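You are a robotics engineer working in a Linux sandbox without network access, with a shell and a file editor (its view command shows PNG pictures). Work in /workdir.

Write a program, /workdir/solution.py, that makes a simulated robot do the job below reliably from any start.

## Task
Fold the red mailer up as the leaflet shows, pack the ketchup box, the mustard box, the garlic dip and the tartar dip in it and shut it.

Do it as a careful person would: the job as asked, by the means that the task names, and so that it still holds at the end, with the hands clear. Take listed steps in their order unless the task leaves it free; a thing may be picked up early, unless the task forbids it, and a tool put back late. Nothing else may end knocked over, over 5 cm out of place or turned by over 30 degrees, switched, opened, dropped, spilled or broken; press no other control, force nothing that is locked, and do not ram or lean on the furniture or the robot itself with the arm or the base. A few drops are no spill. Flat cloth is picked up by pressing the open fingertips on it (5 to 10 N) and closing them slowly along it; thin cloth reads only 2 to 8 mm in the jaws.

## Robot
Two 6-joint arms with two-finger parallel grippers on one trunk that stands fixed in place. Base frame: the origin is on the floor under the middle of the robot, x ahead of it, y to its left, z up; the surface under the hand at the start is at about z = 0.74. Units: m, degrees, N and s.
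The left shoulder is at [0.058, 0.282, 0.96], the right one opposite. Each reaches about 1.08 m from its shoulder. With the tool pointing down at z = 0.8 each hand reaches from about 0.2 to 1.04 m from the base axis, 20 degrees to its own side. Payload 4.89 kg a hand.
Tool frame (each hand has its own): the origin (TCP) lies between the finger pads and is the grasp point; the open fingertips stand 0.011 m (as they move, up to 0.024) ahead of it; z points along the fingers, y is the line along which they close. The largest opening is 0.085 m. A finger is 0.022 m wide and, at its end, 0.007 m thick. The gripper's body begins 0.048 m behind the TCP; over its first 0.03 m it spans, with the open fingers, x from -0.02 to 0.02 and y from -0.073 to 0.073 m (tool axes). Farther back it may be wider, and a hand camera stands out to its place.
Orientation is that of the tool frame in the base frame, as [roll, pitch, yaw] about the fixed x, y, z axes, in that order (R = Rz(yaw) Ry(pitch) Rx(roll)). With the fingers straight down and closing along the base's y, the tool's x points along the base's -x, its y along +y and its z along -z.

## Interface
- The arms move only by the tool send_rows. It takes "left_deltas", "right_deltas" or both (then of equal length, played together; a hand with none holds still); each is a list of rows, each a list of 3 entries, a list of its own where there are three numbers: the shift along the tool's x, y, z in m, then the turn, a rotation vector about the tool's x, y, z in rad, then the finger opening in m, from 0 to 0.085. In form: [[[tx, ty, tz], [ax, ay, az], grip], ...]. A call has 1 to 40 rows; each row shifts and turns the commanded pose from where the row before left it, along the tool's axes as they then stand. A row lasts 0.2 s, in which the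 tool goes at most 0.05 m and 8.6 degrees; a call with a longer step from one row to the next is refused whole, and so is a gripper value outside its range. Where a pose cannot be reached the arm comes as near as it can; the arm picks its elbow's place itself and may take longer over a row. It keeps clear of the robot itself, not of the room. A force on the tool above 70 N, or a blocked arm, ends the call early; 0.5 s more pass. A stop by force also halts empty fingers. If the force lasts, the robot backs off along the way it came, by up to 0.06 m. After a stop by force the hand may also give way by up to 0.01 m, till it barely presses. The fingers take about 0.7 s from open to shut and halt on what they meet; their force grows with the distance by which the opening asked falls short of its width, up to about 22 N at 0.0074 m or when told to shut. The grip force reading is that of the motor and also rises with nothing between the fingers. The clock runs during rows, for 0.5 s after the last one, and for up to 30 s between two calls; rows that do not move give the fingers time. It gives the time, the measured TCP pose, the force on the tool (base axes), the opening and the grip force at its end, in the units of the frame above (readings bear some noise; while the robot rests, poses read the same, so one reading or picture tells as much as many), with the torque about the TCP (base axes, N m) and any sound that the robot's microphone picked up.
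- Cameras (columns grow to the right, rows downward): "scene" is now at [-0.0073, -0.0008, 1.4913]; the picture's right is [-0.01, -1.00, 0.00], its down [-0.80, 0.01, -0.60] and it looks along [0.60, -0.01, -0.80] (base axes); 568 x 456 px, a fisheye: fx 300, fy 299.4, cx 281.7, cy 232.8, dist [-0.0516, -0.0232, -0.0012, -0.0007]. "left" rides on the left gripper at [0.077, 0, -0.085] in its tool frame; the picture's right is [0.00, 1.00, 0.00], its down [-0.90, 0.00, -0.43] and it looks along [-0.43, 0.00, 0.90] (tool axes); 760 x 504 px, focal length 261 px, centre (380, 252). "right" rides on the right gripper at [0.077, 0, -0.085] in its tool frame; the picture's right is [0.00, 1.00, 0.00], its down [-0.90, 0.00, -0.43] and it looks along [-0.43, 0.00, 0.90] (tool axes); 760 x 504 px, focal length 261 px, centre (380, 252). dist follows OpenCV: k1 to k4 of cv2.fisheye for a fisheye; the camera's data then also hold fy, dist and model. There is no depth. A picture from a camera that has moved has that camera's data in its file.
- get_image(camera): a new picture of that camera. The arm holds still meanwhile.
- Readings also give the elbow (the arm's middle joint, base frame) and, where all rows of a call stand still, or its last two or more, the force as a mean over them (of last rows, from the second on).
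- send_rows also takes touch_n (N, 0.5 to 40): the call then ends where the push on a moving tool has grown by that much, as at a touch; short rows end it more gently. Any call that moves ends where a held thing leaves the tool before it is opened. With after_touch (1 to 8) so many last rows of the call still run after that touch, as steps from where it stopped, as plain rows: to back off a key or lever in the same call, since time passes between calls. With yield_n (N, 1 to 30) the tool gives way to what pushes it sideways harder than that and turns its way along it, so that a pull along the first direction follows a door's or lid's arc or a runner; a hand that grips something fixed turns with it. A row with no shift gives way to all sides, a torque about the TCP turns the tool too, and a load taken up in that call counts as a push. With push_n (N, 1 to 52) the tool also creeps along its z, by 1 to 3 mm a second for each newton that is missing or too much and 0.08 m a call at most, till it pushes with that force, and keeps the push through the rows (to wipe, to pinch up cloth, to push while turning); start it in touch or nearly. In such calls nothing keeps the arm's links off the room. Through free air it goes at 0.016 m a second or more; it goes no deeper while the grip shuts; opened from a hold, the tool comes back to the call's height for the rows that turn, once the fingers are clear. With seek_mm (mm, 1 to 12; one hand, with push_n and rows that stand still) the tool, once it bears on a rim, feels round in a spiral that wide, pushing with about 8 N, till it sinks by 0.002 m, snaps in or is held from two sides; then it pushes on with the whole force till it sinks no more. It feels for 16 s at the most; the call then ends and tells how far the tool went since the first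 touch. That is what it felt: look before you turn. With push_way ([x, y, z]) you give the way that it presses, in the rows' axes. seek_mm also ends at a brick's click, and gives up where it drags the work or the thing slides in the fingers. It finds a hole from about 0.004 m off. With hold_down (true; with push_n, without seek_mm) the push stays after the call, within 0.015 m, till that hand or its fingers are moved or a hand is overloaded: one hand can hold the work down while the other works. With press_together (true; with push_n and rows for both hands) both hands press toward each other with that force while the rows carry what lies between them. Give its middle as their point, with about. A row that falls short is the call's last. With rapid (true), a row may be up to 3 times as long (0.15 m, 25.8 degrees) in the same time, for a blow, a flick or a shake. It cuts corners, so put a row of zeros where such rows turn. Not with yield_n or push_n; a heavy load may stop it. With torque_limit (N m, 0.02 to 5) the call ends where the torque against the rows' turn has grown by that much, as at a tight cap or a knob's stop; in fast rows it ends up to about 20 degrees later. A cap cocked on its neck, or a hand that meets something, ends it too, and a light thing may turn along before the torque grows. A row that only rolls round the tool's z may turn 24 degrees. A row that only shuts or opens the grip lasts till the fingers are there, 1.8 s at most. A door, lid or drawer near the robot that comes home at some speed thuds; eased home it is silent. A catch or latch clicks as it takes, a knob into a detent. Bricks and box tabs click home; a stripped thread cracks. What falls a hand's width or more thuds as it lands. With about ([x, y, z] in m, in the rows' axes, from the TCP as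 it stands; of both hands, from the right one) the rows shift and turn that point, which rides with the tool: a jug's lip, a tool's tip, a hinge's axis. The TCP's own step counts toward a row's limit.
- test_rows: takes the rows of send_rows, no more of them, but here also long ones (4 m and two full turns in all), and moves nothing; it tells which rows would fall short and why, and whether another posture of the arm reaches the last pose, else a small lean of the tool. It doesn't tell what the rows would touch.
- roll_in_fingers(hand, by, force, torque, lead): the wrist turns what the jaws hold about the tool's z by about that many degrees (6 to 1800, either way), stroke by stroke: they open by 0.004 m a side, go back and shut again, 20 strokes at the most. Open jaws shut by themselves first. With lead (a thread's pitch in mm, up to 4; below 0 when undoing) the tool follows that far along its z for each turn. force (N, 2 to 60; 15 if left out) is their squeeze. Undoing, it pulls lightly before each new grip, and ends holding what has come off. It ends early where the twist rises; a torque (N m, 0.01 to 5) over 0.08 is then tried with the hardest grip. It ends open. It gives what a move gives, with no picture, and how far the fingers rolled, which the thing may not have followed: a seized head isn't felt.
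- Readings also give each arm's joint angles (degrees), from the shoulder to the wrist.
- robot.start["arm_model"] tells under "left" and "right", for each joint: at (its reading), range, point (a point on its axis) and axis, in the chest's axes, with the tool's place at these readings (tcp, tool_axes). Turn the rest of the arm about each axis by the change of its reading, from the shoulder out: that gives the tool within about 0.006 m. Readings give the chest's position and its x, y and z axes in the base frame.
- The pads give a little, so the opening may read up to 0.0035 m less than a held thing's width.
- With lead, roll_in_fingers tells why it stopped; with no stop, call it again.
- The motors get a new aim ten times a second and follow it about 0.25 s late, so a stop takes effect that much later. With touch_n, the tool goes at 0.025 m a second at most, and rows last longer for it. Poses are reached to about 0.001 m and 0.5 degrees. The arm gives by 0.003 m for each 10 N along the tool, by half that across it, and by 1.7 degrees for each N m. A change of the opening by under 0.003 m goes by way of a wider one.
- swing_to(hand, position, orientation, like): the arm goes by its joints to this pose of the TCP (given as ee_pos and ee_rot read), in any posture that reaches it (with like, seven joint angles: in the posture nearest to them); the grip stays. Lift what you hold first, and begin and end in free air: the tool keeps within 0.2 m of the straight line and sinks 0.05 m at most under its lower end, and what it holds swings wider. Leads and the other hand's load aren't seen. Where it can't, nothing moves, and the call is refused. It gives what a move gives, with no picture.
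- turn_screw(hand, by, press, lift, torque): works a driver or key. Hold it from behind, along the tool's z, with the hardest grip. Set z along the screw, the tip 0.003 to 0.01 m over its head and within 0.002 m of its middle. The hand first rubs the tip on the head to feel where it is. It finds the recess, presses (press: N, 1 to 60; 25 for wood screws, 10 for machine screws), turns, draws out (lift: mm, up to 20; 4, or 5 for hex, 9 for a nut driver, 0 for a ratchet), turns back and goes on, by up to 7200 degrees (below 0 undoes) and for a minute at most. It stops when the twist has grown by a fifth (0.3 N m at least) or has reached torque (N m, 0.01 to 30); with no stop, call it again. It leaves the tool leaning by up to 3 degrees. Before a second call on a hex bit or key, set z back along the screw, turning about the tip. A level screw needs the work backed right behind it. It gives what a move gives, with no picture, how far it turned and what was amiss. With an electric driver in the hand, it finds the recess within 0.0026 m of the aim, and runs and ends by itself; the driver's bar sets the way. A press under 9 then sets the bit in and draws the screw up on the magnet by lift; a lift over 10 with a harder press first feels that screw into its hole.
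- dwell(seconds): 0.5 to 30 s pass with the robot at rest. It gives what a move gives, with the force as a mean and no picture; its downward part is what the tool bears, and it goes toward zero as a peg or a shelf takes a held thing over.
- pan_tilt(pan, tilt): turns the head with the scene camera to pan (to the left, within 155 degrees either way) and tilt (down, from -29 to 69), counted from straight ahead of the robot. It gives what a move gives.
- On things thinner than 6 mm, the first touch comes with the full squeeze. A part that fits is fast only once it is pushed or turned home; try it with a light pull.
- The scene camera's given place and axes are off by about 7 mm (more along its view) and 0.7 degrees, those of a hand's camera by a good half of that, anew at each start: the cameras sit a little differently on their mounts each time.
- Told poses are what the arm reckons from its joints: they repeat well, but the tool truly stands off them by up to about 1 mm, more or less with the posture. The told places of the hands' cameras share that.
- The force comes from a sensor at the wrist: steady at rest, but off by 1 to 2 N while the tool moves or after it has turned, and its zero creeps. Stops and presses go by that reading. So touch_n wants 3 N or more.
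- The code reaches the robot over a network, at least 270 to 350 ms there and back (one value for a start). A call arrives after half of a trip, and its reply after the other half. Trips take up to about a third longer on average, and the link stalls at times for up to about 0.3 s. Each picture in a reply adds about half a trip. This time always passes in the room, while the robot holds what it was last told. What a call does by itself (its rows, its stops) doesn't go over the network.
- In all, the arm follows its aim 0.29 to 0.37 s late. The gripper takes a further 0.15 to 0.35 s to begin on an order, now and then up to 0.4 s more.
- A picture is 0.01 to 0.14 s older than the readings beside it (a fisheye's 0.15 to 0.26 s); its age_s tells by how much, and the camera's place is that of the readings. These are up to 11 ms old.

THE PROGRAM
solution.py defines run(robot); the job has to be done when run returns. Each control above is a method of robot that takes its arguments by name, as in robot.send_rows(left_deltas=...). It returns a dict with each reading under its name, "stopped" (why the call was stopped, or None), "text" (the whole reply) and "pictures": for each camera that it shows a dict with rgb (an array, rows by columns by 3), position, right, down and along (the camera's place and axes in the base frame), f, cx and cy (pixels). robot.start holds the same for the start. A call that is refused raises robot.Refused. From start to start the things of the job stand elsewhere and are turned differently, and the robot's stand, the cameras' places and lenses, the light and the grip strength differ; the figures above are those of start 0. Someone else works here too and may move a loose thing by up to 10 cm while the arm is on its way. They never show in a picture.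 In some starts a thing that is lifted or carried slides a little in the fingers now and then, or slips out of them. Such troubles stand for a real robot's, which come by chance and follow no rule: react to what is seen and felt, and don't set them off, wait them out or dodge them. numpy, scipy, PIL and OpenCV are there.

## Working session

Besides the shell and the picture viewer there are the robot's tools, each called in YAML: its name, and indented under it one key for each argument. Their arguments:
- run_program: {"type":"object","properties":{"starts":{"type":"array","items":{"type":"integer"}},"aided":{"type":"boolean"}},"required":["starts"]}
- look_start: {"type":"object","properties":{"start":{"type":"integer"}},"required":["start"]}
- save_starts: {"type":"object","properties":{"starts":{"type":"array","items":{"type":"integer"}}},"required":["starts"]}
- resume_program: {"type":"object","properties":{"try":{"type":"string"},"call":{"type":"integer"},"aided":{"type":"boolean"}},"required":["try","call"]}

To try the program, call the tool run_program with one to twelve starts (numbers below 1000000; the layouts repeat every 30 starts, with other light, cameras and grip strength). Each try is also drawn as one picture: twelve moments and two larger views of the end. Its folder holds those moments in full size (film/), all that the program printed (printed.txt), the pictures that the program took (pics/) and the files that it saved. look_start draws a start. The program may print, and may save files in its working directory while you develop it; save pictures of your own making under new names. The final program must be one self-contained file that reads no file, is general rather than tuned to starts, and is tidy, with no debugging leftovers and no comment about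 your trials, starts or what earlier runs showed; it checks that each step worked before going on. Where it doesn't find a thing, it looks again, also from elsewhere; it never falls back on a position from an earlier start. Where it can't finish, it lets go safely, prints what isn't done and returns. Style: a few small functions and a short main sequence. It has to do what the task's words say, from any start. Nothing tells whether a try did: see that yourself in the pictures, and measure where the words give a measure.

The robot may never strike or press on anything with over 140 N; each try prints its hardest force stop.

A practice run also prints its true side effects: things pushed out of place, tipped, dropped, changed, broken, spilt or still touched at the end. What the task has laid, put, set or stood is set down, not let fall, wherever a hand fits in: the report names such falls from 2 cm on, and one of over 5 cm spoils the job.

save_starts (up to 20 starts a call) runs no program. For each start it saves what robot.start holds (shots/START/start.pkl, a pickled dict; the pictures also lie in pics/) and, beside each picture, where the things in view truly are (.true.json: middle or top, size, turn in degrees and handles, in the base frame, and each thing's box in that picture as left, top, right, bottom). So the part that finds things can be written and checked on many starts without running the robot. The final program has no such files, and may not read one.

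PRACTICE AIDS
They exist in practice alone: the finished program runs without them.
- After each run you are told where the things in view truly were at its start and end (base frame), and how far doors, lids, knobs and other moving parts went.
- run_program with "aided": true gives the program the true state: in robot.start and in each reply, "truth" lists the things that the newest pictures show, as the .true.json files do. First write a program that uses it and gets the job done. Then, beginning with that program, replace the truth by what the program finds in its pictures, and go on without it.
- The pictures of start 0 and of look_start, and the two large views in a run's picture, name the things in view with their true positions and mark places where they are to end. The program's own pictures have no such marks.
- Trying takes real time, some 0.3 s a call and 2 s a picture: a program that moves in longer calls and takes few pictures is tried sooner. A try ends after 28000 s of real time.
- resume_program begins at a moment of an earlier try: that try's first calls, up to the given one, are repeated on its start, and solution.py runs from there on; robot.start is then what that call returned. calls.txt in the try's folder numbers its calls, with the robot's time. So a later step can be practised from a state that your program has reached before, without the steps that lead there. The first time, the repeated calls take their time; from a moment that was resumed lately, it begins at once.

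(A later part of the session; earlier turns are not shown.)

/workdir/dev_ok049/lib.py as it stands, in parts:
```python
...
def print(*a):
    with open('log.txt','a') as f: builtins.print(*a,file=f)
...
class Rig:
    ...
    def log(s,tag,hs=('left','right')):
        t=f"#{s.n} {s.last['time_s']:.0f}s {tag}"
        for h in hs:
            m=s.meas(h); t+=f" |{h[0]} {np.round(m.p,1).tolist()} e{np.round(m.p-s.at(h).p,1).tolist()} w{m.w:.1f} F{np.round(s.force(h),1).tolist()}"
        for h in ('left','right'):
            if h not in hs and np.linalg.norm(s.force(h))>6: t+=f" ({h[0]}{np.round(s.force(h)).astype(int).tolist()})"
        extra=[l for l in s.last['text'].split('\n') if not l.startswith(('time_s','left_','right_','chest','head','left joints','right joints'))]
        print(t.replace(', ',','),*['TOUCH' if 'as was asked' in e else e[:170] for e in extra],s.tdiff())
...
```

View /workdir/pics/all0.png

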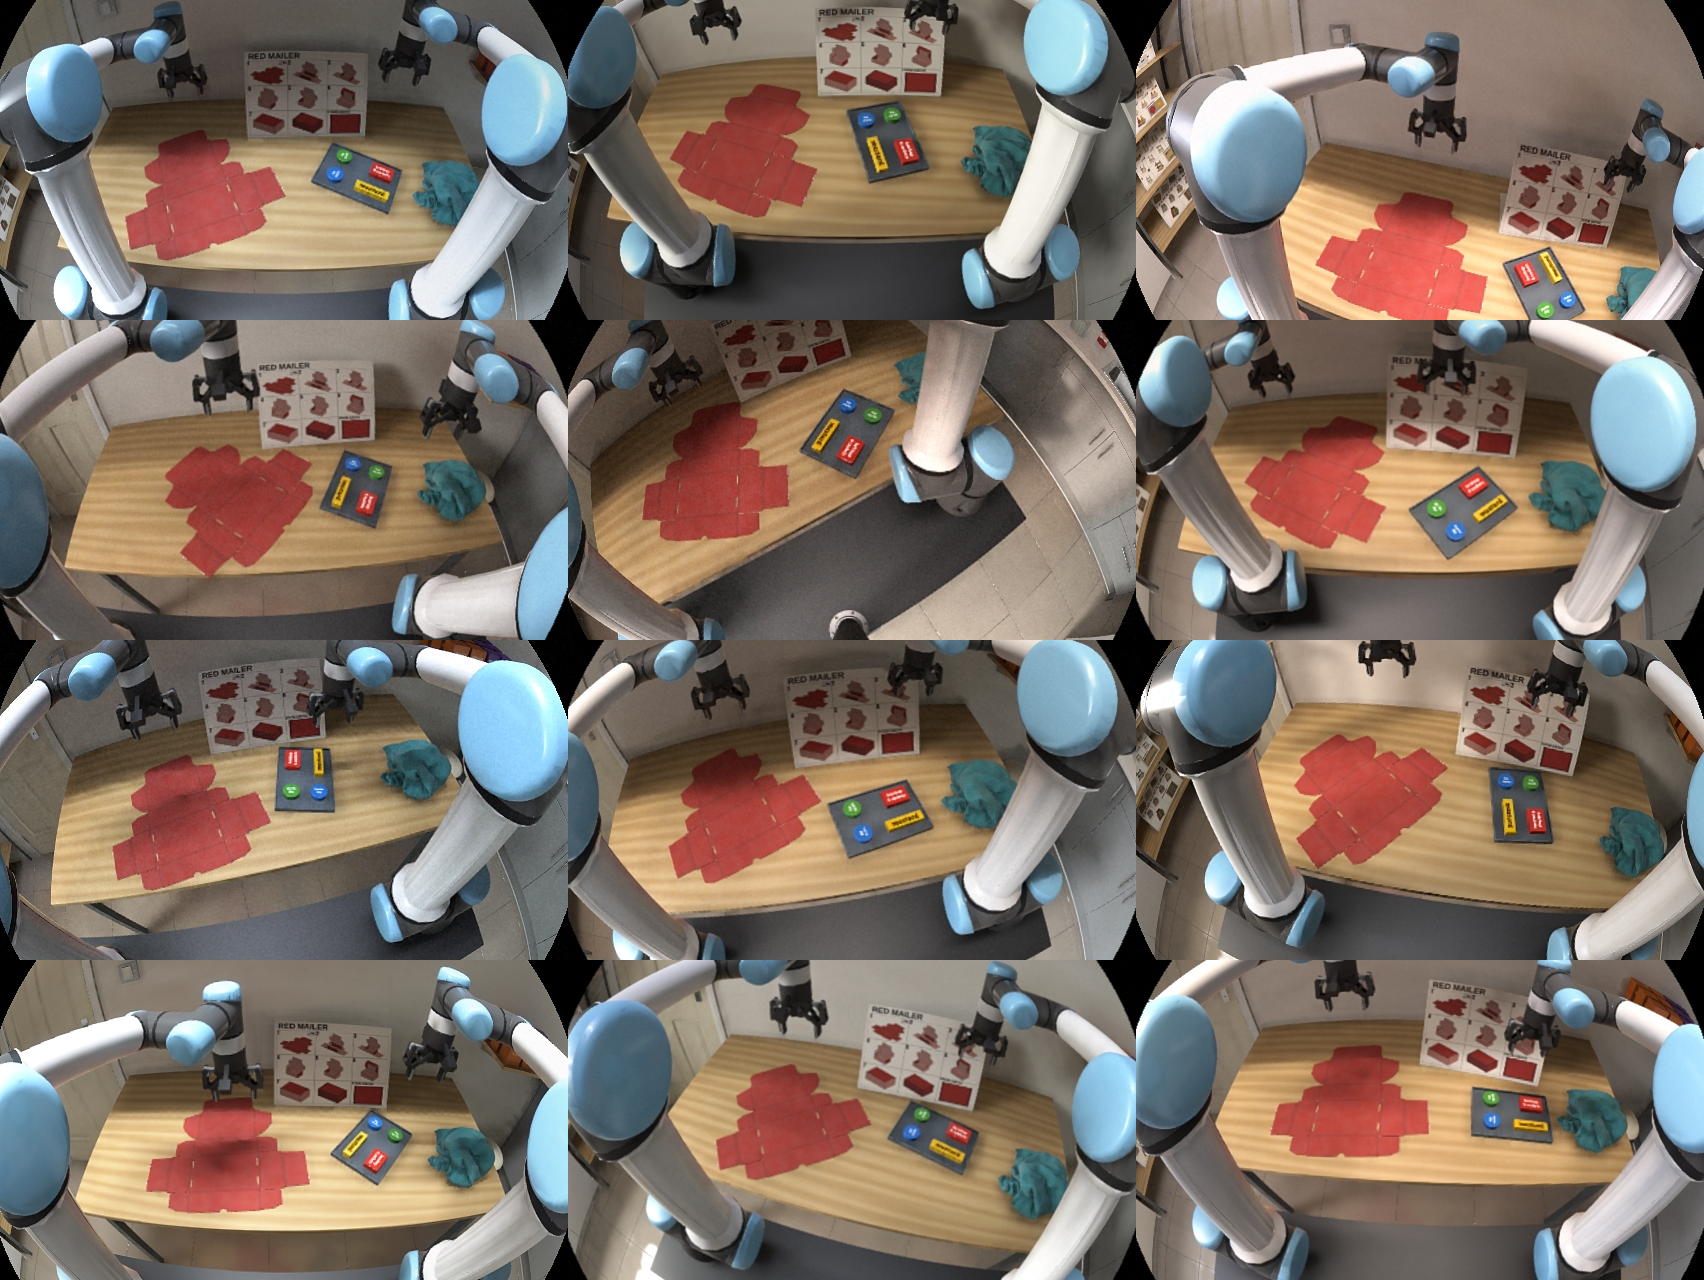

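```bash
cd /workdir && python3 -c "
import json,pickle
t=json.load(open('shots/9/pics/000_scene.true.json'))
for x in t['things']: print({k:v for k,v in x.items()})
s=pickle.load(open('shots/9/start.pkl','rb'))
print(s.keys()); print({k:v for k,v in s['pictures']['scene'].items() if k!='rgb'}); print({k:v for k,v in s['pictures']['left'].items() if k!='rgb'})
"; cat runs/049_start9/printed.txt | tail -20; ls runs/049_start9
```

```text
{'name': 'red mailer', 'centre': [0.483, 0.184, 0.741], 'size': [0.216, 0.133, 0.003], 'yaw': -85.0, 'tilt': 0, 'foot_top_z': [0.74, 0.743], 'box': [187, 252, 261, 294]}
{'name': 'ketchup box', 'centre': [0.513, -0.283, 0.758], 'size': [0.075, 0.05, 0.02], 'yaw': 139.0, 'tilt': 0, 'foot_top_z': [0.748, 0.768], 'box': [363, 249, 388, 275]}
{'name': 'red mailer inside', 'top': [0.487, 0.184, 0.743], 'size': [0.172, 0.106], 'yaw': -85.0}
{'name': 'mustard box', 'centre': [0.576, -0.226, 0.758], 'size': [0.11, 0.028, 0.021], 'yaw': 139.0, 'tilt': 0, 'foot_top_z': [0.748, 0.769], 'box': [343, 231, 368, 259]}
{'name': 'garlic dip', 'centre': [0.613, -0.373, 0.758], 'size': [0.052, 0.052, 0.021], 'yaw': 49.0, 'tilt': 0, 'foot_top_z': [0.748, 0.769], 'box': [387, 229, 403, 244]}
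{'name': 'tartar dip', 'centre': [0.668, -0.31, 0.758], 'size': [0.052, 0.052, 0.021], 'yaw': 49.0, 'tilt': 0, 'foot_top_z': [0.748, 0.769], 'box': [367, 216, 382, 231]}
{'name': 'red mailer back wall', 'centre': [0.584, 0.192, 0.741], 'moves': 'turns', 'axis': [0.08, -1.0, 0.0], 'pivot': [0.549, 0.189, 0.741], 'now': -0.0, 'shut_open': [90.0, 0.0], 'box': [194, 236, 258, 257]}
{'name': 'red mailer right back ear', 'centre': [0.594, 0.058, 0.741], 'handles': [[0.592, 0.033, 0.741]], 'moves': 'turns', 'axis': [-1.0, -0.08, 0.0], 'pivot': [0.593, 0.088, 0.741], 'now': 0.0, 'shut_open': [90.0, 0.0], 'box': [258, 237, 277, 253]}
{'name': 'red mailer right outer wall', 'centre': [0.495, 0.041, 0.741], 'moves': 'turns', 'axis': [-1.0, -0.08, 0.0], 'pivot': [0.492, 0.076, 0.741], 'now': 0.0, 'shut_open': [90.0, 0.0], 'box': [259, 251, 286, 290]}
{'name': 'red mailer right wall top', 'centre': [0.498, 0.003, 0.741], 'moves': 'turns', 'axis': [-1.0, -0.08, 0.0], 'pivot': [0.498, 0.007, 0.741], 'now': 0.0, 'shut_open': [90.0, 0.0], 'box': [282, 253, 287, 287]}
{'name': 'red mailer lid', 'centre': [0.683, 0.201, 0.741], 'moves': 'turns', 'axis': [0.08, -1.0, 0.0], 'pivot': [0.618, 0.195, 0.741], 'now': 0.0, 'shut_open': [90.0, 0.0], 'box': [198, 209, 255, 240]}
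{'name': 'red mailer right lid wing', 'centre': [0.694, 0.078, 0.741], 'handles': [[0.71, 0.054, 0.741]], 'moves': 'turns', 'axis': [-1.0, -0.08, 0.0], 'pivot': [0.689, 0.104, 0.741], 'now': 0.0, 'shut_open': [90.0, 0.0], 'box': [255, 210, 272, 236]}
{'name': 'red mailer right inner wall', 'centre': [0.501, -0.034, 0.741], 'handles': [[0.504, -0.06, 0.741]], 'moves': 'turns', 'axis': [-1.0, -0.08, 0.0], 'pivot': [0.499, 0.0, 0.741], 'now': 0.0, 'shut_open': [90.0, 0.0], 'box': [283, 251, 310, 287]}
{'name': 'red mailer front wall', 'centre': [0.383, 0.175, 0.741], 'moves': 'turns', 'axis': [-0.08, 1.0, 0.0], 'pivot': [0.417, 0.178, 0.741], 'now': 0.0, 'shut_open': [90.0, 0.0], 'box': [186, 287, 261, 317]}
{'name': 'red mailer right front ear', 'centre': [0.395, 0.041, 0.741], 'handles': [[0.401, 0.017, 0.741]], 'moves': 'turns', 'axis': [-1.0, -0.08, 0.0], 'pivot': [0.39, 0.071, 0.741], 'now': -0.0, 'shut_open': [90.0, 0.0], 'box': [259, 289, 283, 310]}
{'name': 'red mailer left back ear', 'centre': [0.571, 0.327, 0.741], 'handles': [[0.565, 0.351, 0.741]], 'moves': 'turns', 'axis': [1.0, 0.08, 0.0], 'pivot': [0.575, 0.297, 0.741], 'now': 0.0, 'shut_open': [90.0, 0.0], 'box': [175, 240, 195, 257]}
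dict_keys(['stopped', 'text', 'time_s', 'left_ee_pos', 'left_ee_rot', 'left_contact_force', 'left_ft_torque', 'left_width', 'left_grasp_force', 'left_joint angles', 'left_elbow', 'right_ee_pos', 'right_ee_rot', 'right_contact_force', 'right_ft_torque', 'right_width', 'right_grasp_force', 'right_joint angles', 'right_elbow', 'chest position', 'chest axes', 'head pan, tilt', 'pictures', 'arm_model'])
{'position': array([-2.9000e-03,  7.0000e-04,  1.4971e+00]), 'right': array([ 0.0084, -1.    ,  0.    ]), 'down': array([-0.7564, -0.0064, -0.654 ]), 'along': array([ 0.654 ,  0.0055, -0.7565]), 'f': 300.0, 'cx': 281.7, 'cy': 232.8, 'fy': 299.4, 'dist': array([-0.0516, -0.0232, -0.0012, -0.0007]), 'model': 'fisheye', 'age_s': 0.218}
{'position': array([0.4685, 0.1288, 1.0778]), 'right': array([-7.e-04,  1.e+00, -4.e-04]), 'down': array([9.024e-01, 8.000e-04, 4.308e-01]), 'along': array([ 0.4308, -0.    , -0.9024]), 'f': 261.0, 'cx': 380.0, 'cy': 252.0, 'age_s': 0.045}
calls.txt
film
film.png
log.txt
pics
printed.txt
solution.py
```

```bash
cd /workdir && cat > top.py <<'E'
import pickle,json,numpy as np,cv2,sys
def project(c,P):
    d=P-c['position']; x,y,z=d@c['right'],d@c['down'],d@c['along']
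    if 'dist' in c:
        r=np.hypot(x,y)+1e-9; t=np.arctan2(r,z); k=c['dist']; td=t*(1+k[0]*t**2+k[1]*t**4+k[2]*t**6+k[3]*t**8)
        return c['cx']+c['f']*td*x/r,c['cy']+c['fy']*td*y/r
    z=np.maximum(z,1e-3)
    return c['cx']+c['f']*x/z,c['cy']+c['f']*y/z
def top(c,x0=0.1,x1=1.1,y0=-0.55,y1=0.85,s=0.004,z=0.74):
    X,Y=np.meshgrid(np.arange(x1,x0,-s),np.arange(y1,y0,-s),indexing='ij')
    u,v=project(c,np.stack([X,Y,X*0+z],-1))
    return cv2.remap(np.ascontiguousarray(c['rgb']),u.astype('f4'),v.astype('f4'),cv2.INTER_LINEAR)
if __name__=='__main__':
    ims=[]
    for n in range(30):
        s=pickle.load(open(f'shots/{n}/start.pkl','rb')); im=top(s['pictures']['scene'])
        for x in np.arange(0.2,1.1,0.2):
            for y in np.arange(-0.4,0.85,0.2): cv2.circle(im,(int((0.85-y)/.004),int((1.1-x)/.004)),2 if abs(y)<.01 else 1,(0,0,255),-1)
        cv2.putText(im,str(n),(5,20),0,0.7,(255,255,0),2); ims.append(im)
    cv2.imwrite('pics/a.png',np.vstack([np.hstack(ims[i:i+5]) for i in range(0,30,5)])[...,::-1])
E
python3 top.py
```

```text
(no output)
```

View /workdir/pics/a.png

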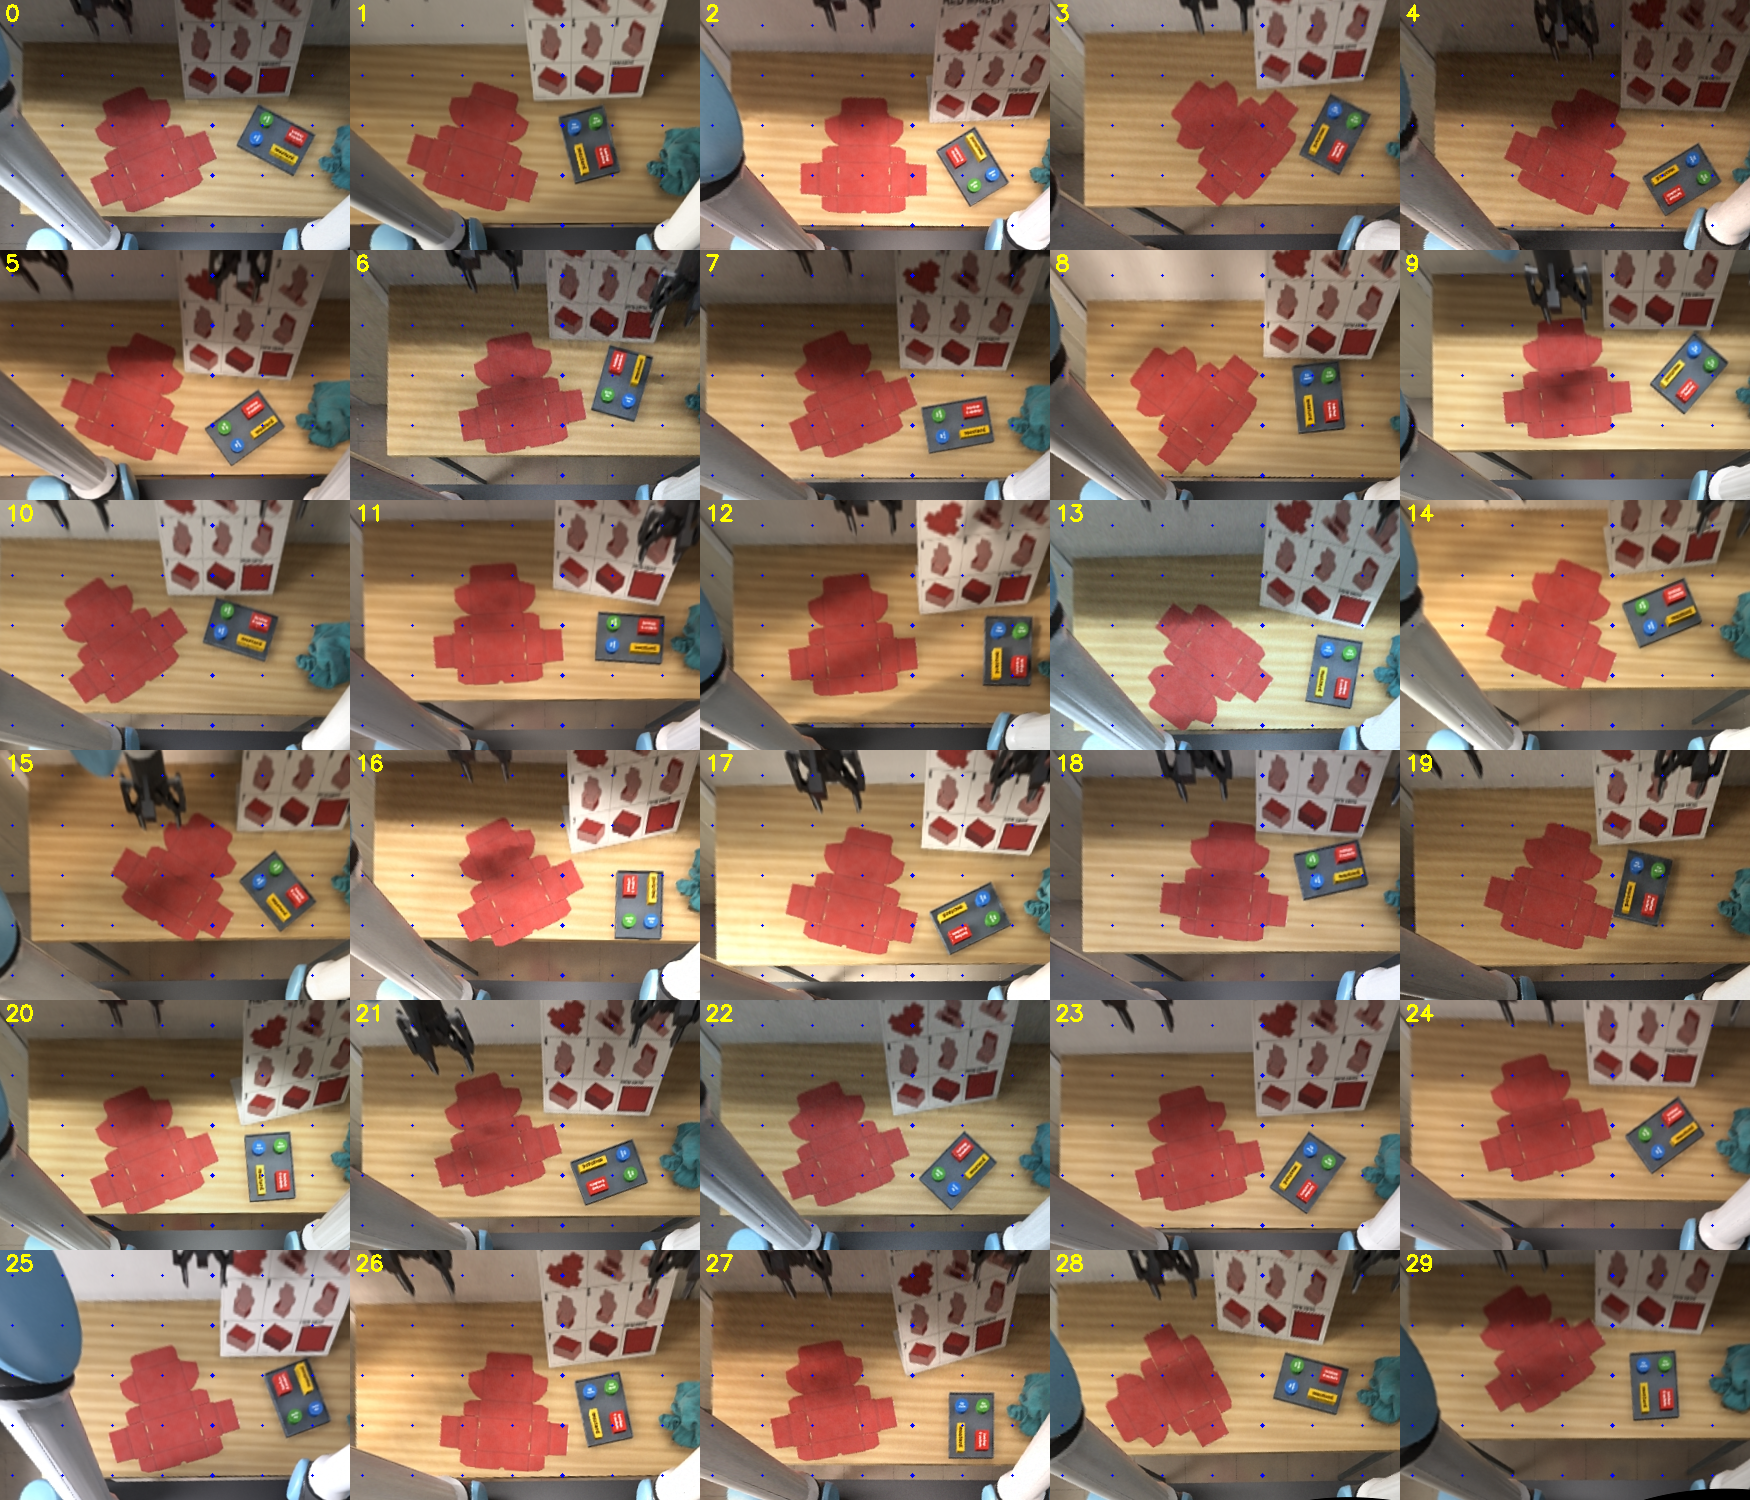

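```bash
cd /workdir
python3 - <<'E'
import cv2,numpy as np
fs=[f'shots/{n}/pics/000_left.png' for n in (2,4,13,16)]+[f'shots/{n}/pics/000_right.png' for n in (14,25)]
ims=[cv2.imread(f) for f in fs]
cv2.imwrite('pics/a.png',np.vstack([np.hstack(ims[i:i+2]) for i in range(0,6,2)]))
E
ls runs/04[2-9]*/pics/*.png | sed 's/runs.//;s/_start9.pics//' | tr '\n' ' '; cat runs/049_start9/pics/*left.json | head -50
```

```text
042/171_scene.png 042/172_scene.png 042/185_right.png 042/190_right.png 043/187_right.png 043/188_scene.png 043/197_right.png 043/209_right.png 044/206_scene.png 044/218_scene.png 044/219_scene.png 045/203_scene.png 045/218_scene.png 045/219_scene.png 045/227_right.png 045/229_scene.png 045/237_right.png 045/239_scene.png 046/241_scene.png 046/242_right.png 046/248_right.png 046/256_right.png 046/258_right.png 046/264_left.png 046/268_scene.png 046/272_left.png 046/273_scene.png 046/276_left.png 046/277_scene.png 047/275_scene.png 047/276_scene.png 048/285_scene.png 048/287_left.png 048/291_left.png 048/294_left.png 048/297_scene.png 049/299_scene.png 049/300_scene.png 049/306_right.png 049/316_right.png 049/319_left.png 049/320_scene.png {"position": [0.578, 0.5314, 0.9654], "right": [0.9872, -0.16, 0.0008], "down": [-0.1127, -0.6911, 0.7139], "along": [-0.1137, -0.7049, -0.7003], "f": 261.0, "cx": 380.0, "cy": 252.0, "age_s": 0.04}
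```

View /workdir/pics/a.png

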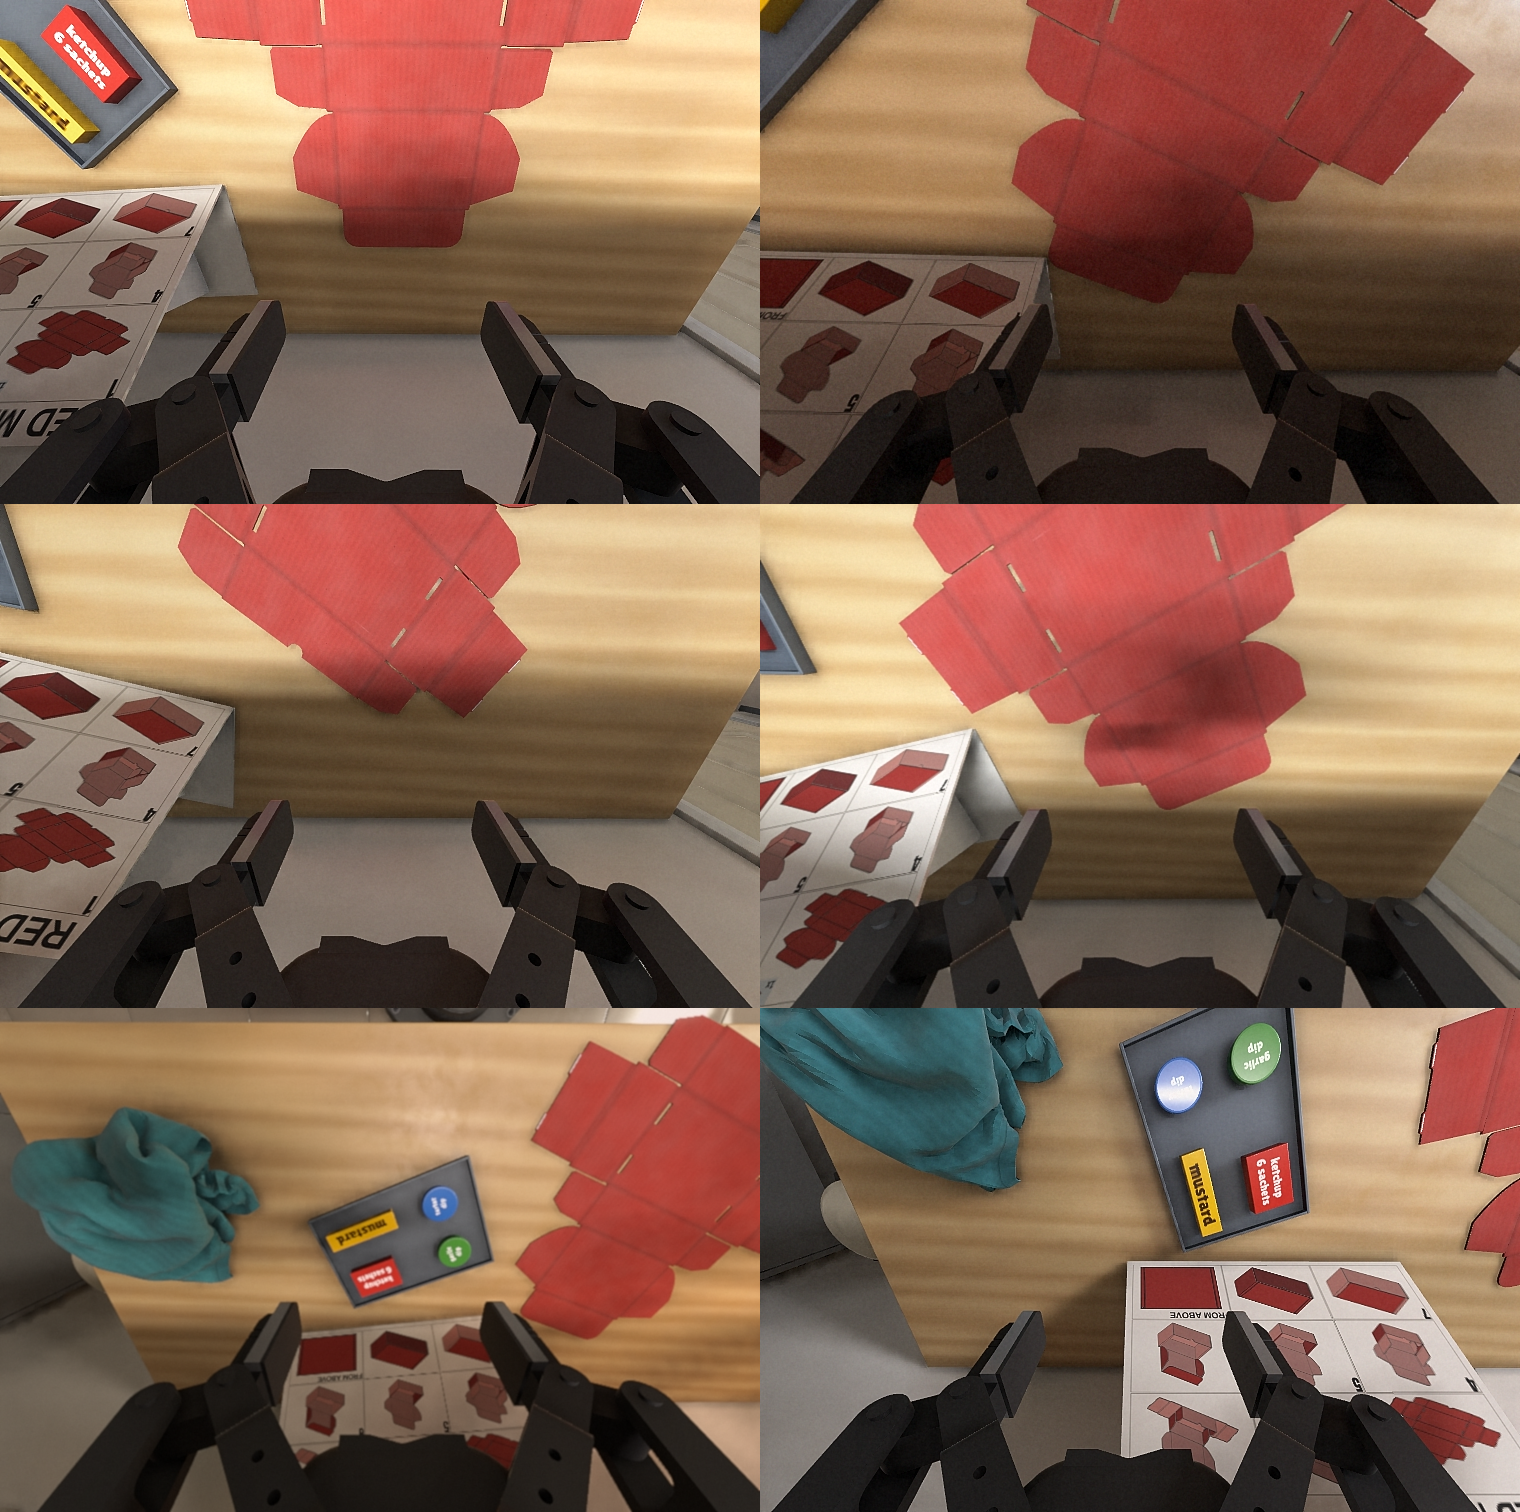

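```bash
cd /workdir && mkdir -p src && cat > src/a_model.py <<'E'
"""Folds the red mailer, packs the four sauces in it and shuts it.

Lengths are in mm and angles in degrees. Hand poses are given in the mailer's frame: its origin is on
the table under the middle of the mailer's floor, U points to the lid, V to the left and UP upward.
"""
import re
from dataclasses import dataclass, replace

import cv2
import numpy as np
from scipy.ndimage import map_coordinates
from scipy.spatial.transform import Rotation

U, V, UP = np.eye(3)
TABLE = 740.0
HANDS = ('left', 'right')
OUT = {'left': V, 'right': -V}
OTHER = {'left': 'right', 'right': 'left'}


class Failed(Exception):
    """A step did not come out as it should."""


# ---------------------------------------------------------------- geometry

def sin(a):
    return np.sin(np.radians(a))


def cos(a):
    return np.cos(np.radians(a))


def wrap(a, period=360):
    return (a + period / 2) % period - period / 2


def unit(v):
    return np.asarray(v, float) / np.linalg.norm(v, axis=-1, keepdims=True)


def turn(axis, a):
    return cv2.Rodrigues(unit(axis) * np.radians(a))[0]


def axes(z, x):
    """Tool axes with the fingers along z and the camera on the side x."""
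    z = unit(z)
    x = unit(x - z * (x @ z))
    return np.column_stack([x, np.cross(z, x), z])


def leaning(toward, a, camera):
    """Tool axes with the fingers down and the wrist leaning by a toward a level direction."""
    return turn(np.cross(UP, toward), a) @ axes(-UP, camera)


# ---------------------------------------------------------------- shapes of the things

class Shape:
    """Flat convex panels joined by creases. A state holds x, y, z, yaw and the angle of each crease."""

    def __init__(self, thickness, panels):
        self.half = thickness / 2
        self.panels = panels

    def place(self, state):
        """Each panel's corners in the base frame, and the step from there to either of its faces."""
        frames = {None: (turn(UP, state['yaw']), np.array([state['x'], state['y'], state['z'] + self.half]))}
        placed = []
        for name, (parent, hinge, outline) in self.panels.items():
            R, t = frames[parent]
            if parent:
                fold = turn(np.cross(hinge, UP), state[name])
                R, t = R @ fold, t + R @ (hinge - fold @ hinge)
            frames[name] = R, t
            placed.append((np.array(outline) @ R[:, :2].T + t, R[:, 2] * self.half))
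        return placed

    def rim(self, state, gap=6):
        """Points along all the panels' edges, with each one's direction and step to the faces."""
        parts = []
        for (corners, step), (_, _, outline) in zip(self.place(state), self.panels.values()):
            lengths = np.linalg.norm(np.roll(outline, -1, 0) - outline, axis=1)
            marks = np.r_[0, np.cumsum(lengths)]
            share, edge = np.modf(np.interp(np.arange(gap / 2, marks[-1], gap), marks, np.arange(len(marks))))
            along = (np.roll(corners, -1, 0) - corners)[edge.astype(int)]
            parts.append((corners[edge.astype(int)] + along * share[:, None], unit(along), step + 0 * along))
        return [np.vstack(p) for p in zip(*parts)]


def mailer_panels():
    """Each panel of the flat blank: the panel it hangs on, where its crease lies, and its outline."""
    def mirrored(*half):
        return list(half) + [(u, -v) for u, v in reversed(half)]

    panels = {'floor': (None, None, mirrored((-66.5, 108.3), (66.5, 108.3))),
              'front': ('floor', U * -66.5, mirrored((-136, 105), (-66.5, 105))),
              'back': ('floor', U * 66.5, mirrored((66.5, 105), (135.3, 105))),
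              'lid': ('back', U * 135.3, mirrored((135.3, 97), (264.9, 97))),
              'flap': ('lid', U * 264.9, mirrored((264.9, 92), (306, 92), (321, 85), (327.3, 70)))}
    ear = [(69.5, 105), (69.5, 166), (119, 166), (132, 143), (134, 105)]
    for h in HANDS:
        for name, parent, hinge, outline in (
                ('front ear', 'front', 105, [(-u, v) for u, v in ear]),
                ('back ear', 'back', 105, ear),
                ('wing', 'lid', 97, [(258, 97), (236, 157), (192, 157), (165, 141), (145, 121), (137, 97)]),
                ('outer', 'floor', 108.3, [(-68, 108.3), (-68, 177.3), (68, 177.3), (68, 108.3)]),
                ('top', f'{h} outer', 177.3, [(-66, 177.3), (-64, 184), (64, 184), (66, 177.3)]),
                ('inner', f'{h} top', 184, [(-64, 184), (-62, 251.5), (62, 251.5), (64, 184)])):
            panels[f'{h} {name}'] = (parent, OUT[h] * hinge, [(u, v * OUT[h][1]) for u, v in outline])
    return panels


MAILER = Shape(3, mailer_panels())
CREASES = list(MAILER.panels)[1:]
E
cat > vt.py <<'E'
import pickle,json,glob,numpy as np,cv2,sys
def load(*fs):
    g={}
    exec(compile('\n'.join(open(f).read() for f in fs),'src','exec'),globals())
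def start(n):
    s=pickle.load(open(f'shots/{n}/start.pkl','rb'))
    T={}
    for f in glob.glob(f'shots/{n}/pics/*.true.json'):
        for t in json.load(open(f))['things']: T[t['name']]=t
    m=T['red mailer']
    return s,T,dict(x=m['centre'][0]*1e3,y=m['centre'][1]*1e3,z=740.,yaw=m['yaw']+90,**{k:0. for k in CREASES})
E
cat > /tmp/c.py <<'E'
exec(open('vt.py').read()); load('src/a_model.py'); from top import project
for n in range(30):
    s,T,st=start(n); out=f'{n:2d} z{T["red mailer"]["foot_top_z"][0]}'
    for cam in ('scene','left','right'):
        c=s['pictures'][cam]; im=cv2.GaussianBlur(c['rgb'].astype('f4'),(0,0),0.8)+4
        m=np.zeros(im.shape[:2],'u1')
        for P,_ in MAILER.place(st):
            u,v=project(c,P/1e3); cv2.fillPoly(m,[np.c_[u,v].clip(-5000,5000).round().astype('i4')],1)
        k=5 if cam=='scene' else 10
        e=cv2.erode(m,np.ones((2*k+1,)*2))>0; d=(cv2.dilate(m,np.ones((4*k+1,)*2))>0)&~(cv2.dilate(m,np.ones((2*k+1,)*2))>0)
        if cam!='scene': e[290:]=0; d[290:]=0
        a=np.log(im[...,0]/im[...,1]); b=np.log(im[...,1]/im[...,2])
        if e.sum()<100: continue
        q=lambda x,p:'/'.join(str(int(v*100)) for v in np.percentile(x,p))
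        out+=f' |{cam[0]} R a{q(a[e],[3,50])} b{q(b[e],[50])} W a{q(a[d],[50,97])} b{q(b[d],[20,50])}'
    print(out)
print(T.keys())
E
python3 /tmp/c.py
```

```text
 0 z0.74 |s R a68/77 b1 W a12/20 b22/25 |l R a73/80 b5 W a13/22 b26/29 |r R a71/77 b5 W a0/20 b10/22
 1 z0.74 |s R a72/85 b11 W a19/24 b34/37 |l R a76/83 b7 W a16/20 b30/33 |r R a77/84 b7 W a14/20 b21/28
 2 z0.74 |s R a76/86 b9 W a17/31 b26/30 |l R a75/83 b9 W a17/27 b26/30
 3 z0.74 |s R a79/88 b9 W a21/26 b31/35 |l R a82/90 b13 W a21/24 b34/37 |r R a79/88 b9 W a17/22 b19/25
 4 z0.74 |s R a80/90 b11 W a23/32 b33/36 |l R a85/94 b10 W a23/32 b19/31 |r R a87/97 b11 W a19/50 b13/19
 5 z0.74 |s R a78/89 b12 W a23/31 b30/35 |l R a76/85 b9 W a19/25 b31/35 |r R a82/90 b12 W a20/30 b27/30
 6 z0.74 |s R a71/80 b3 W a13/20 b24/28 |l R a74/83 b5 W a15/18 b24/27 |r R a71/79 b3 W a10/14 b19/21
 7 z0.74 |s R a78/88 b11 W a20/29 b29/34 |l R a80/89 b10 W a22/28 b23/34 |r R a74/87 b11 W a19/53 b15/26
 8 z0.74 |s R a79/88 b13 W a21/27 b34/38 |l R a82/91 b18 W a24/28 b37/43 |r R a90/98 b22 W a30/35 b36/46
 9 z0.74 |s R a72/80 b6 W a13/23 b25/29 |l R a73/82 b5 W a14/18 b26/27 |r R a75/83 b7 W a14/19 b23/26
10 z0.74 |s R a75/84 b7 W a17/21 b30/33 |l R a73/81 b6 W a14/18 b24/29 |r R a74/87 b11 W a17/22 b24/31
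11 z0.74 |s R a78/88 b11 W a22/28 b33/36 |l R a80/88 b9 W a21/27 b28/33 |r R a80/89 b13 W a19/23 b25/29
12 z0.74 |s R a73/91 b14 W a23/32 b37/40 |l R a82/90 b16 W a21/26 b36/40 |r R a85/93 b20 W a23/28 b33/41
13 z0.74 |s R a57/66 b-1 W a2/10 b16/21 |l R a74/82 b7 W a16/25 b26/30 |r R a70/72 b4 W a4/9 b17/21
14 z0.74 |s R a74/85 b12 W a20/28 b31/37 |l R a82/91 b14 W a23/30 b33/37 |r R a83/93 b14 W a21/31 b28/30
15 z0.74 |s R a79/89 b14 W a22/31 b31/39 |l R a83/92 b13 W a23/27 b33/37 |r R a78/85 b11 W a14/18 b23/26
16 z0.74 |s R a73/82 b9 W a18/28 b23/30 |l R a72/80 b5 W a13/17 b24/26 |r R a72/77 b1 W a10/18 b14/18
17 z0.74 |s R a73/83 b11 W a17/22 b30/33 |l R a74/83 b13 W a15/21 b13/33 |r R a78/85 b11 W a11/21 b13/21
18 z0.74 |s R a72/82 b2 W a15/21 b24/26 |l R a72/80 b4 W a14/16 b24/27 |r R a73/82 b4 W a13/17 b19/21
19 z0.74 |s R a77/90 b14 W a22/27 b38/41 |l R a82/90 b13 W a22/26 b35/39 |r R a79/87 b10 W a18/22 b28/33
20 z0.74 |s R a67/76 b8 W a12/24 b24/30 |l R a72/81 b5 W a15/26 b24/28 |r R a74/81 b12 W a18/53 b29/35
21 z0.74 |s R a76/84 b8 W a17/22 b29/33 |l R a77/85 b6 W a17/20 b26/30 |r R a82/90 b11 W a19/26 b27/29
22 z0.74 |s R a67/76 b1 W a10/15 b23/26 |l R a73/81 b2 W a15/20 b23/27 |r R a74/82 b4 W a15/22 b21/24
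23 z0.74 |s R a76/85 b7 W a19/24 b28/32 |l R a78/87 b8 W a19/25 b29/33 |r R a78/83 b9 W a15/20 b24/26
24 z0.74 |s R a74/90 b10 W a23/28 b33/36 |l R a73/81 b7 W a14/18 b26/30 |r R a84/91 b10 W a21/69 b22/30
25 z0.74 |s R a72/81 b2 W a16/18 b25/27 |l R a75/82 b4 W a15/18 b20/26 |r R a76/83 b5 W a16/27 b18/22
26 z0.74 |s R a76/85 b11 W a20/30 b31/34 |l R a80/89 b10 W a22/30 b30/35 |r R a80/87 b10 W a13/26 b17/24
27 z0.74 |s R a79/88 b10 W a22/32 b29/33 |l R a81/90 b9 W a21/29 b25/30 |r R a80/87 b10 W a15/24 b19/23
28 z0.74 |s R a74/85 b11 W a18/24 b32/35 |l R a76/84 b5 W a16/21 b23/27 |r R a80/89 b11 W a20/25 b27/30
29 z0.74 |s R a79/88 b9 W a19/26 b32/36 |l R a81/90 b11 W a20/24 b27/31 |r R a81/89 b9 W a19/24 b27/29
dict_keys(['red mailer', 'ketchup box', 'red mailer inside', 'mustard box', 'garlic dip', 'tartar dip', 'red mailer front wall', 'red mailer right front ear', 'red mailer right outer wall', 'red mailer left front ear', 'red mailer back wall', 'red mailer right wall top', 'sampler tray', 'red mailer left outer wall', 'teal t-shirt', 'mailer leaflet'])
```

```bash
cd /workdir && cat > /tmp/c.py <<'E'
exec(open('vt.py').read()); load('src/a_model.py'); from top import project
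W=np.full((900,1100,3),255,'u1'); crops=[]
col={'ketchup box':(0,0,255),'mustard box':(0,190,230),'garlic dip':(0,170,0),'tartar dip':(255,0,0),'sampler tray':(90,90,90),'teal t-shirt':(160,160,0),'red mailer':(200,0,200)}
def px(a,b): return int(550+a*330),int(450-b*330)
for v in np.arange(-1.5,1.6,0.25):
    cv2.line(W,px(v,-2),px(v,2),(210,)*3); cv2.line(W,px(-2,v),px(2,v),(210,)*3); cv2.putText(W,str(v),px(v,-1.33),0,.4,(0,0,0)); cv2.putText(W,str(v),px(-1.65,v),0,.4,(0,0,0))
rng=np.random.default_rng(0)
for n in range(30):
    s,T,st=start(n)
    for cam in ('right',):
        c=s['pictures'][cam]; im=cv2.GaussianBlur(c['rgb'].astype('f4'),(0,0),0.8)+6
        ch=np.log(im[...,:2]/im[...,1:]); w=(abs(ch-[.2,.35])<.2).all(-1); ch-=np.median(ch[w],0)
        for k,cc in col.items():
            if k not in T: continue
            t=T[k]; sz=np.array(t['size']); P=np.c_[rng.uniform(-.33,.33,(40,2))*sz[:2],np.full(40,sz[2]/2)]
            if k=='sampler tray': P[:,:2]*=0.06; P[:,2]=0
            if k=='teal t-shirt': P[:,2]=0
            u,v=project(c,P@turn(UP,t['yaw']).T+t['centre']); ok=(u>0)&(u<759)&(v>0)&(v<290)
            for a,b in ch[v[ok].astype(int),u[ok].astype(int)]: cv2.circle(W,px(a,b),1,cc,-1)
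cv2.imwrite('pics/a.png',W); print(T['mailer leaflet'],T['sampler tray'])
E
python3 /tmp/c.py
```

```text
Traceback (most recent call last):
  File "/tmp/c.py", line 15, in <module>
    t=T[k]; sz=np.array(t['size']); P=np.c_[rng.uniform(-.33,.33,(40,2))*sz[:2],np.full(40,sz[2]/2)]
                        ~^^^^^^^^
KeyError: 'size'
```

View /workdir/pics/a.png

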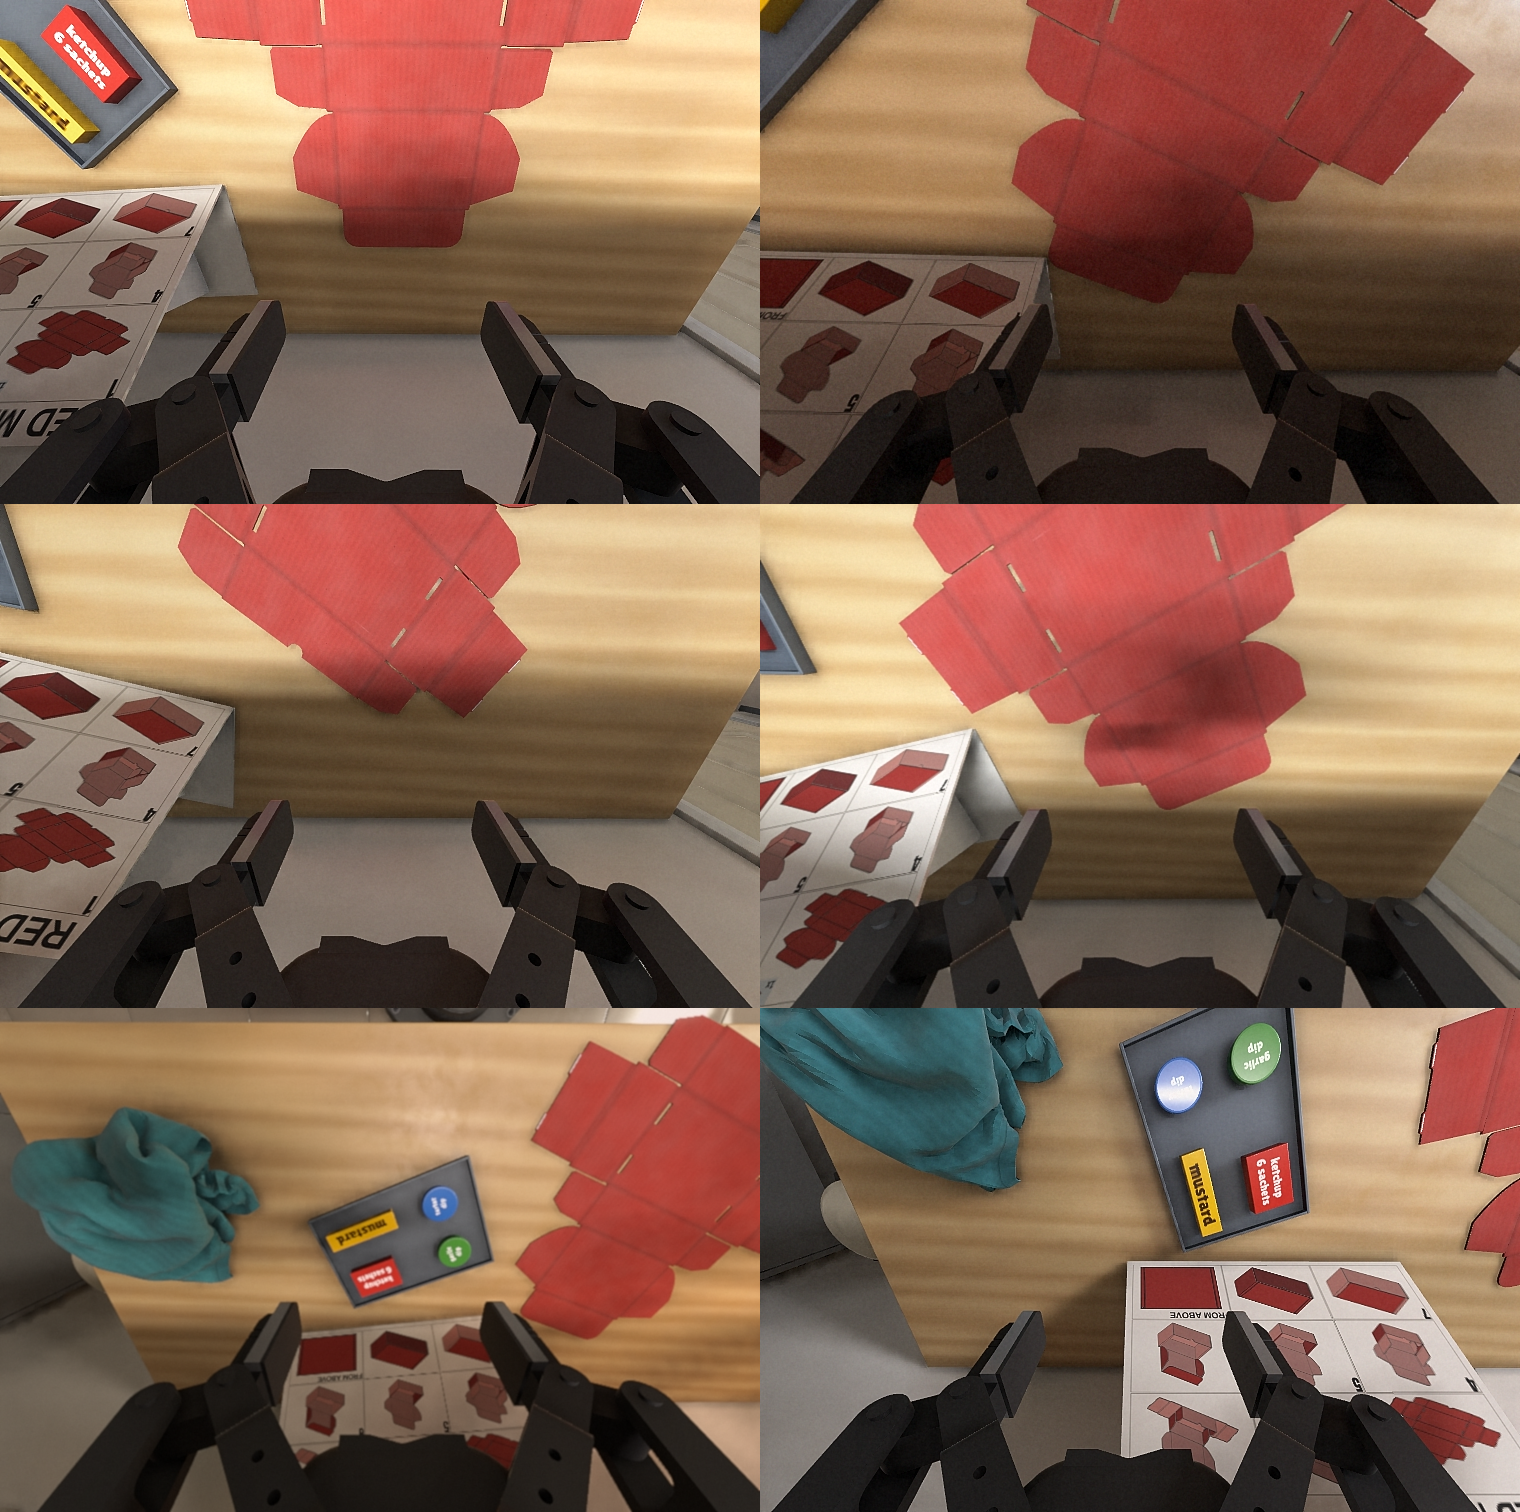

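```bash
cd /workdir && rm pics/a.png; sed -i "s/np.array(t\['size'\])/np.array(t.get('size',[.1,.1,0]))/; s/t\['yaw'\]/t.get('yaw',0)/" /tmp/c.py; python3 /tmp/c.py
```

```text
{'name': 'mailer leaflet', 'centre': [0.869, -0.147, 0.873], 'size': [0.42, 0.193, 0.265], 'yaw': -95.0, 'tilt': 0, 'foot_top_z': [0.74, 1.005], 'box': [0, 274, 304, 504]} {'name': 'sampler tray', 'centre': [0.548, -0.162, 0.748], 'size': [0.18, 0.26, 0.017], 'yaw': 93.0, 'tilt': 0, 'foot_top_z': [0.74, 0.757], 'box': [0, 27, 208, 239]}
```

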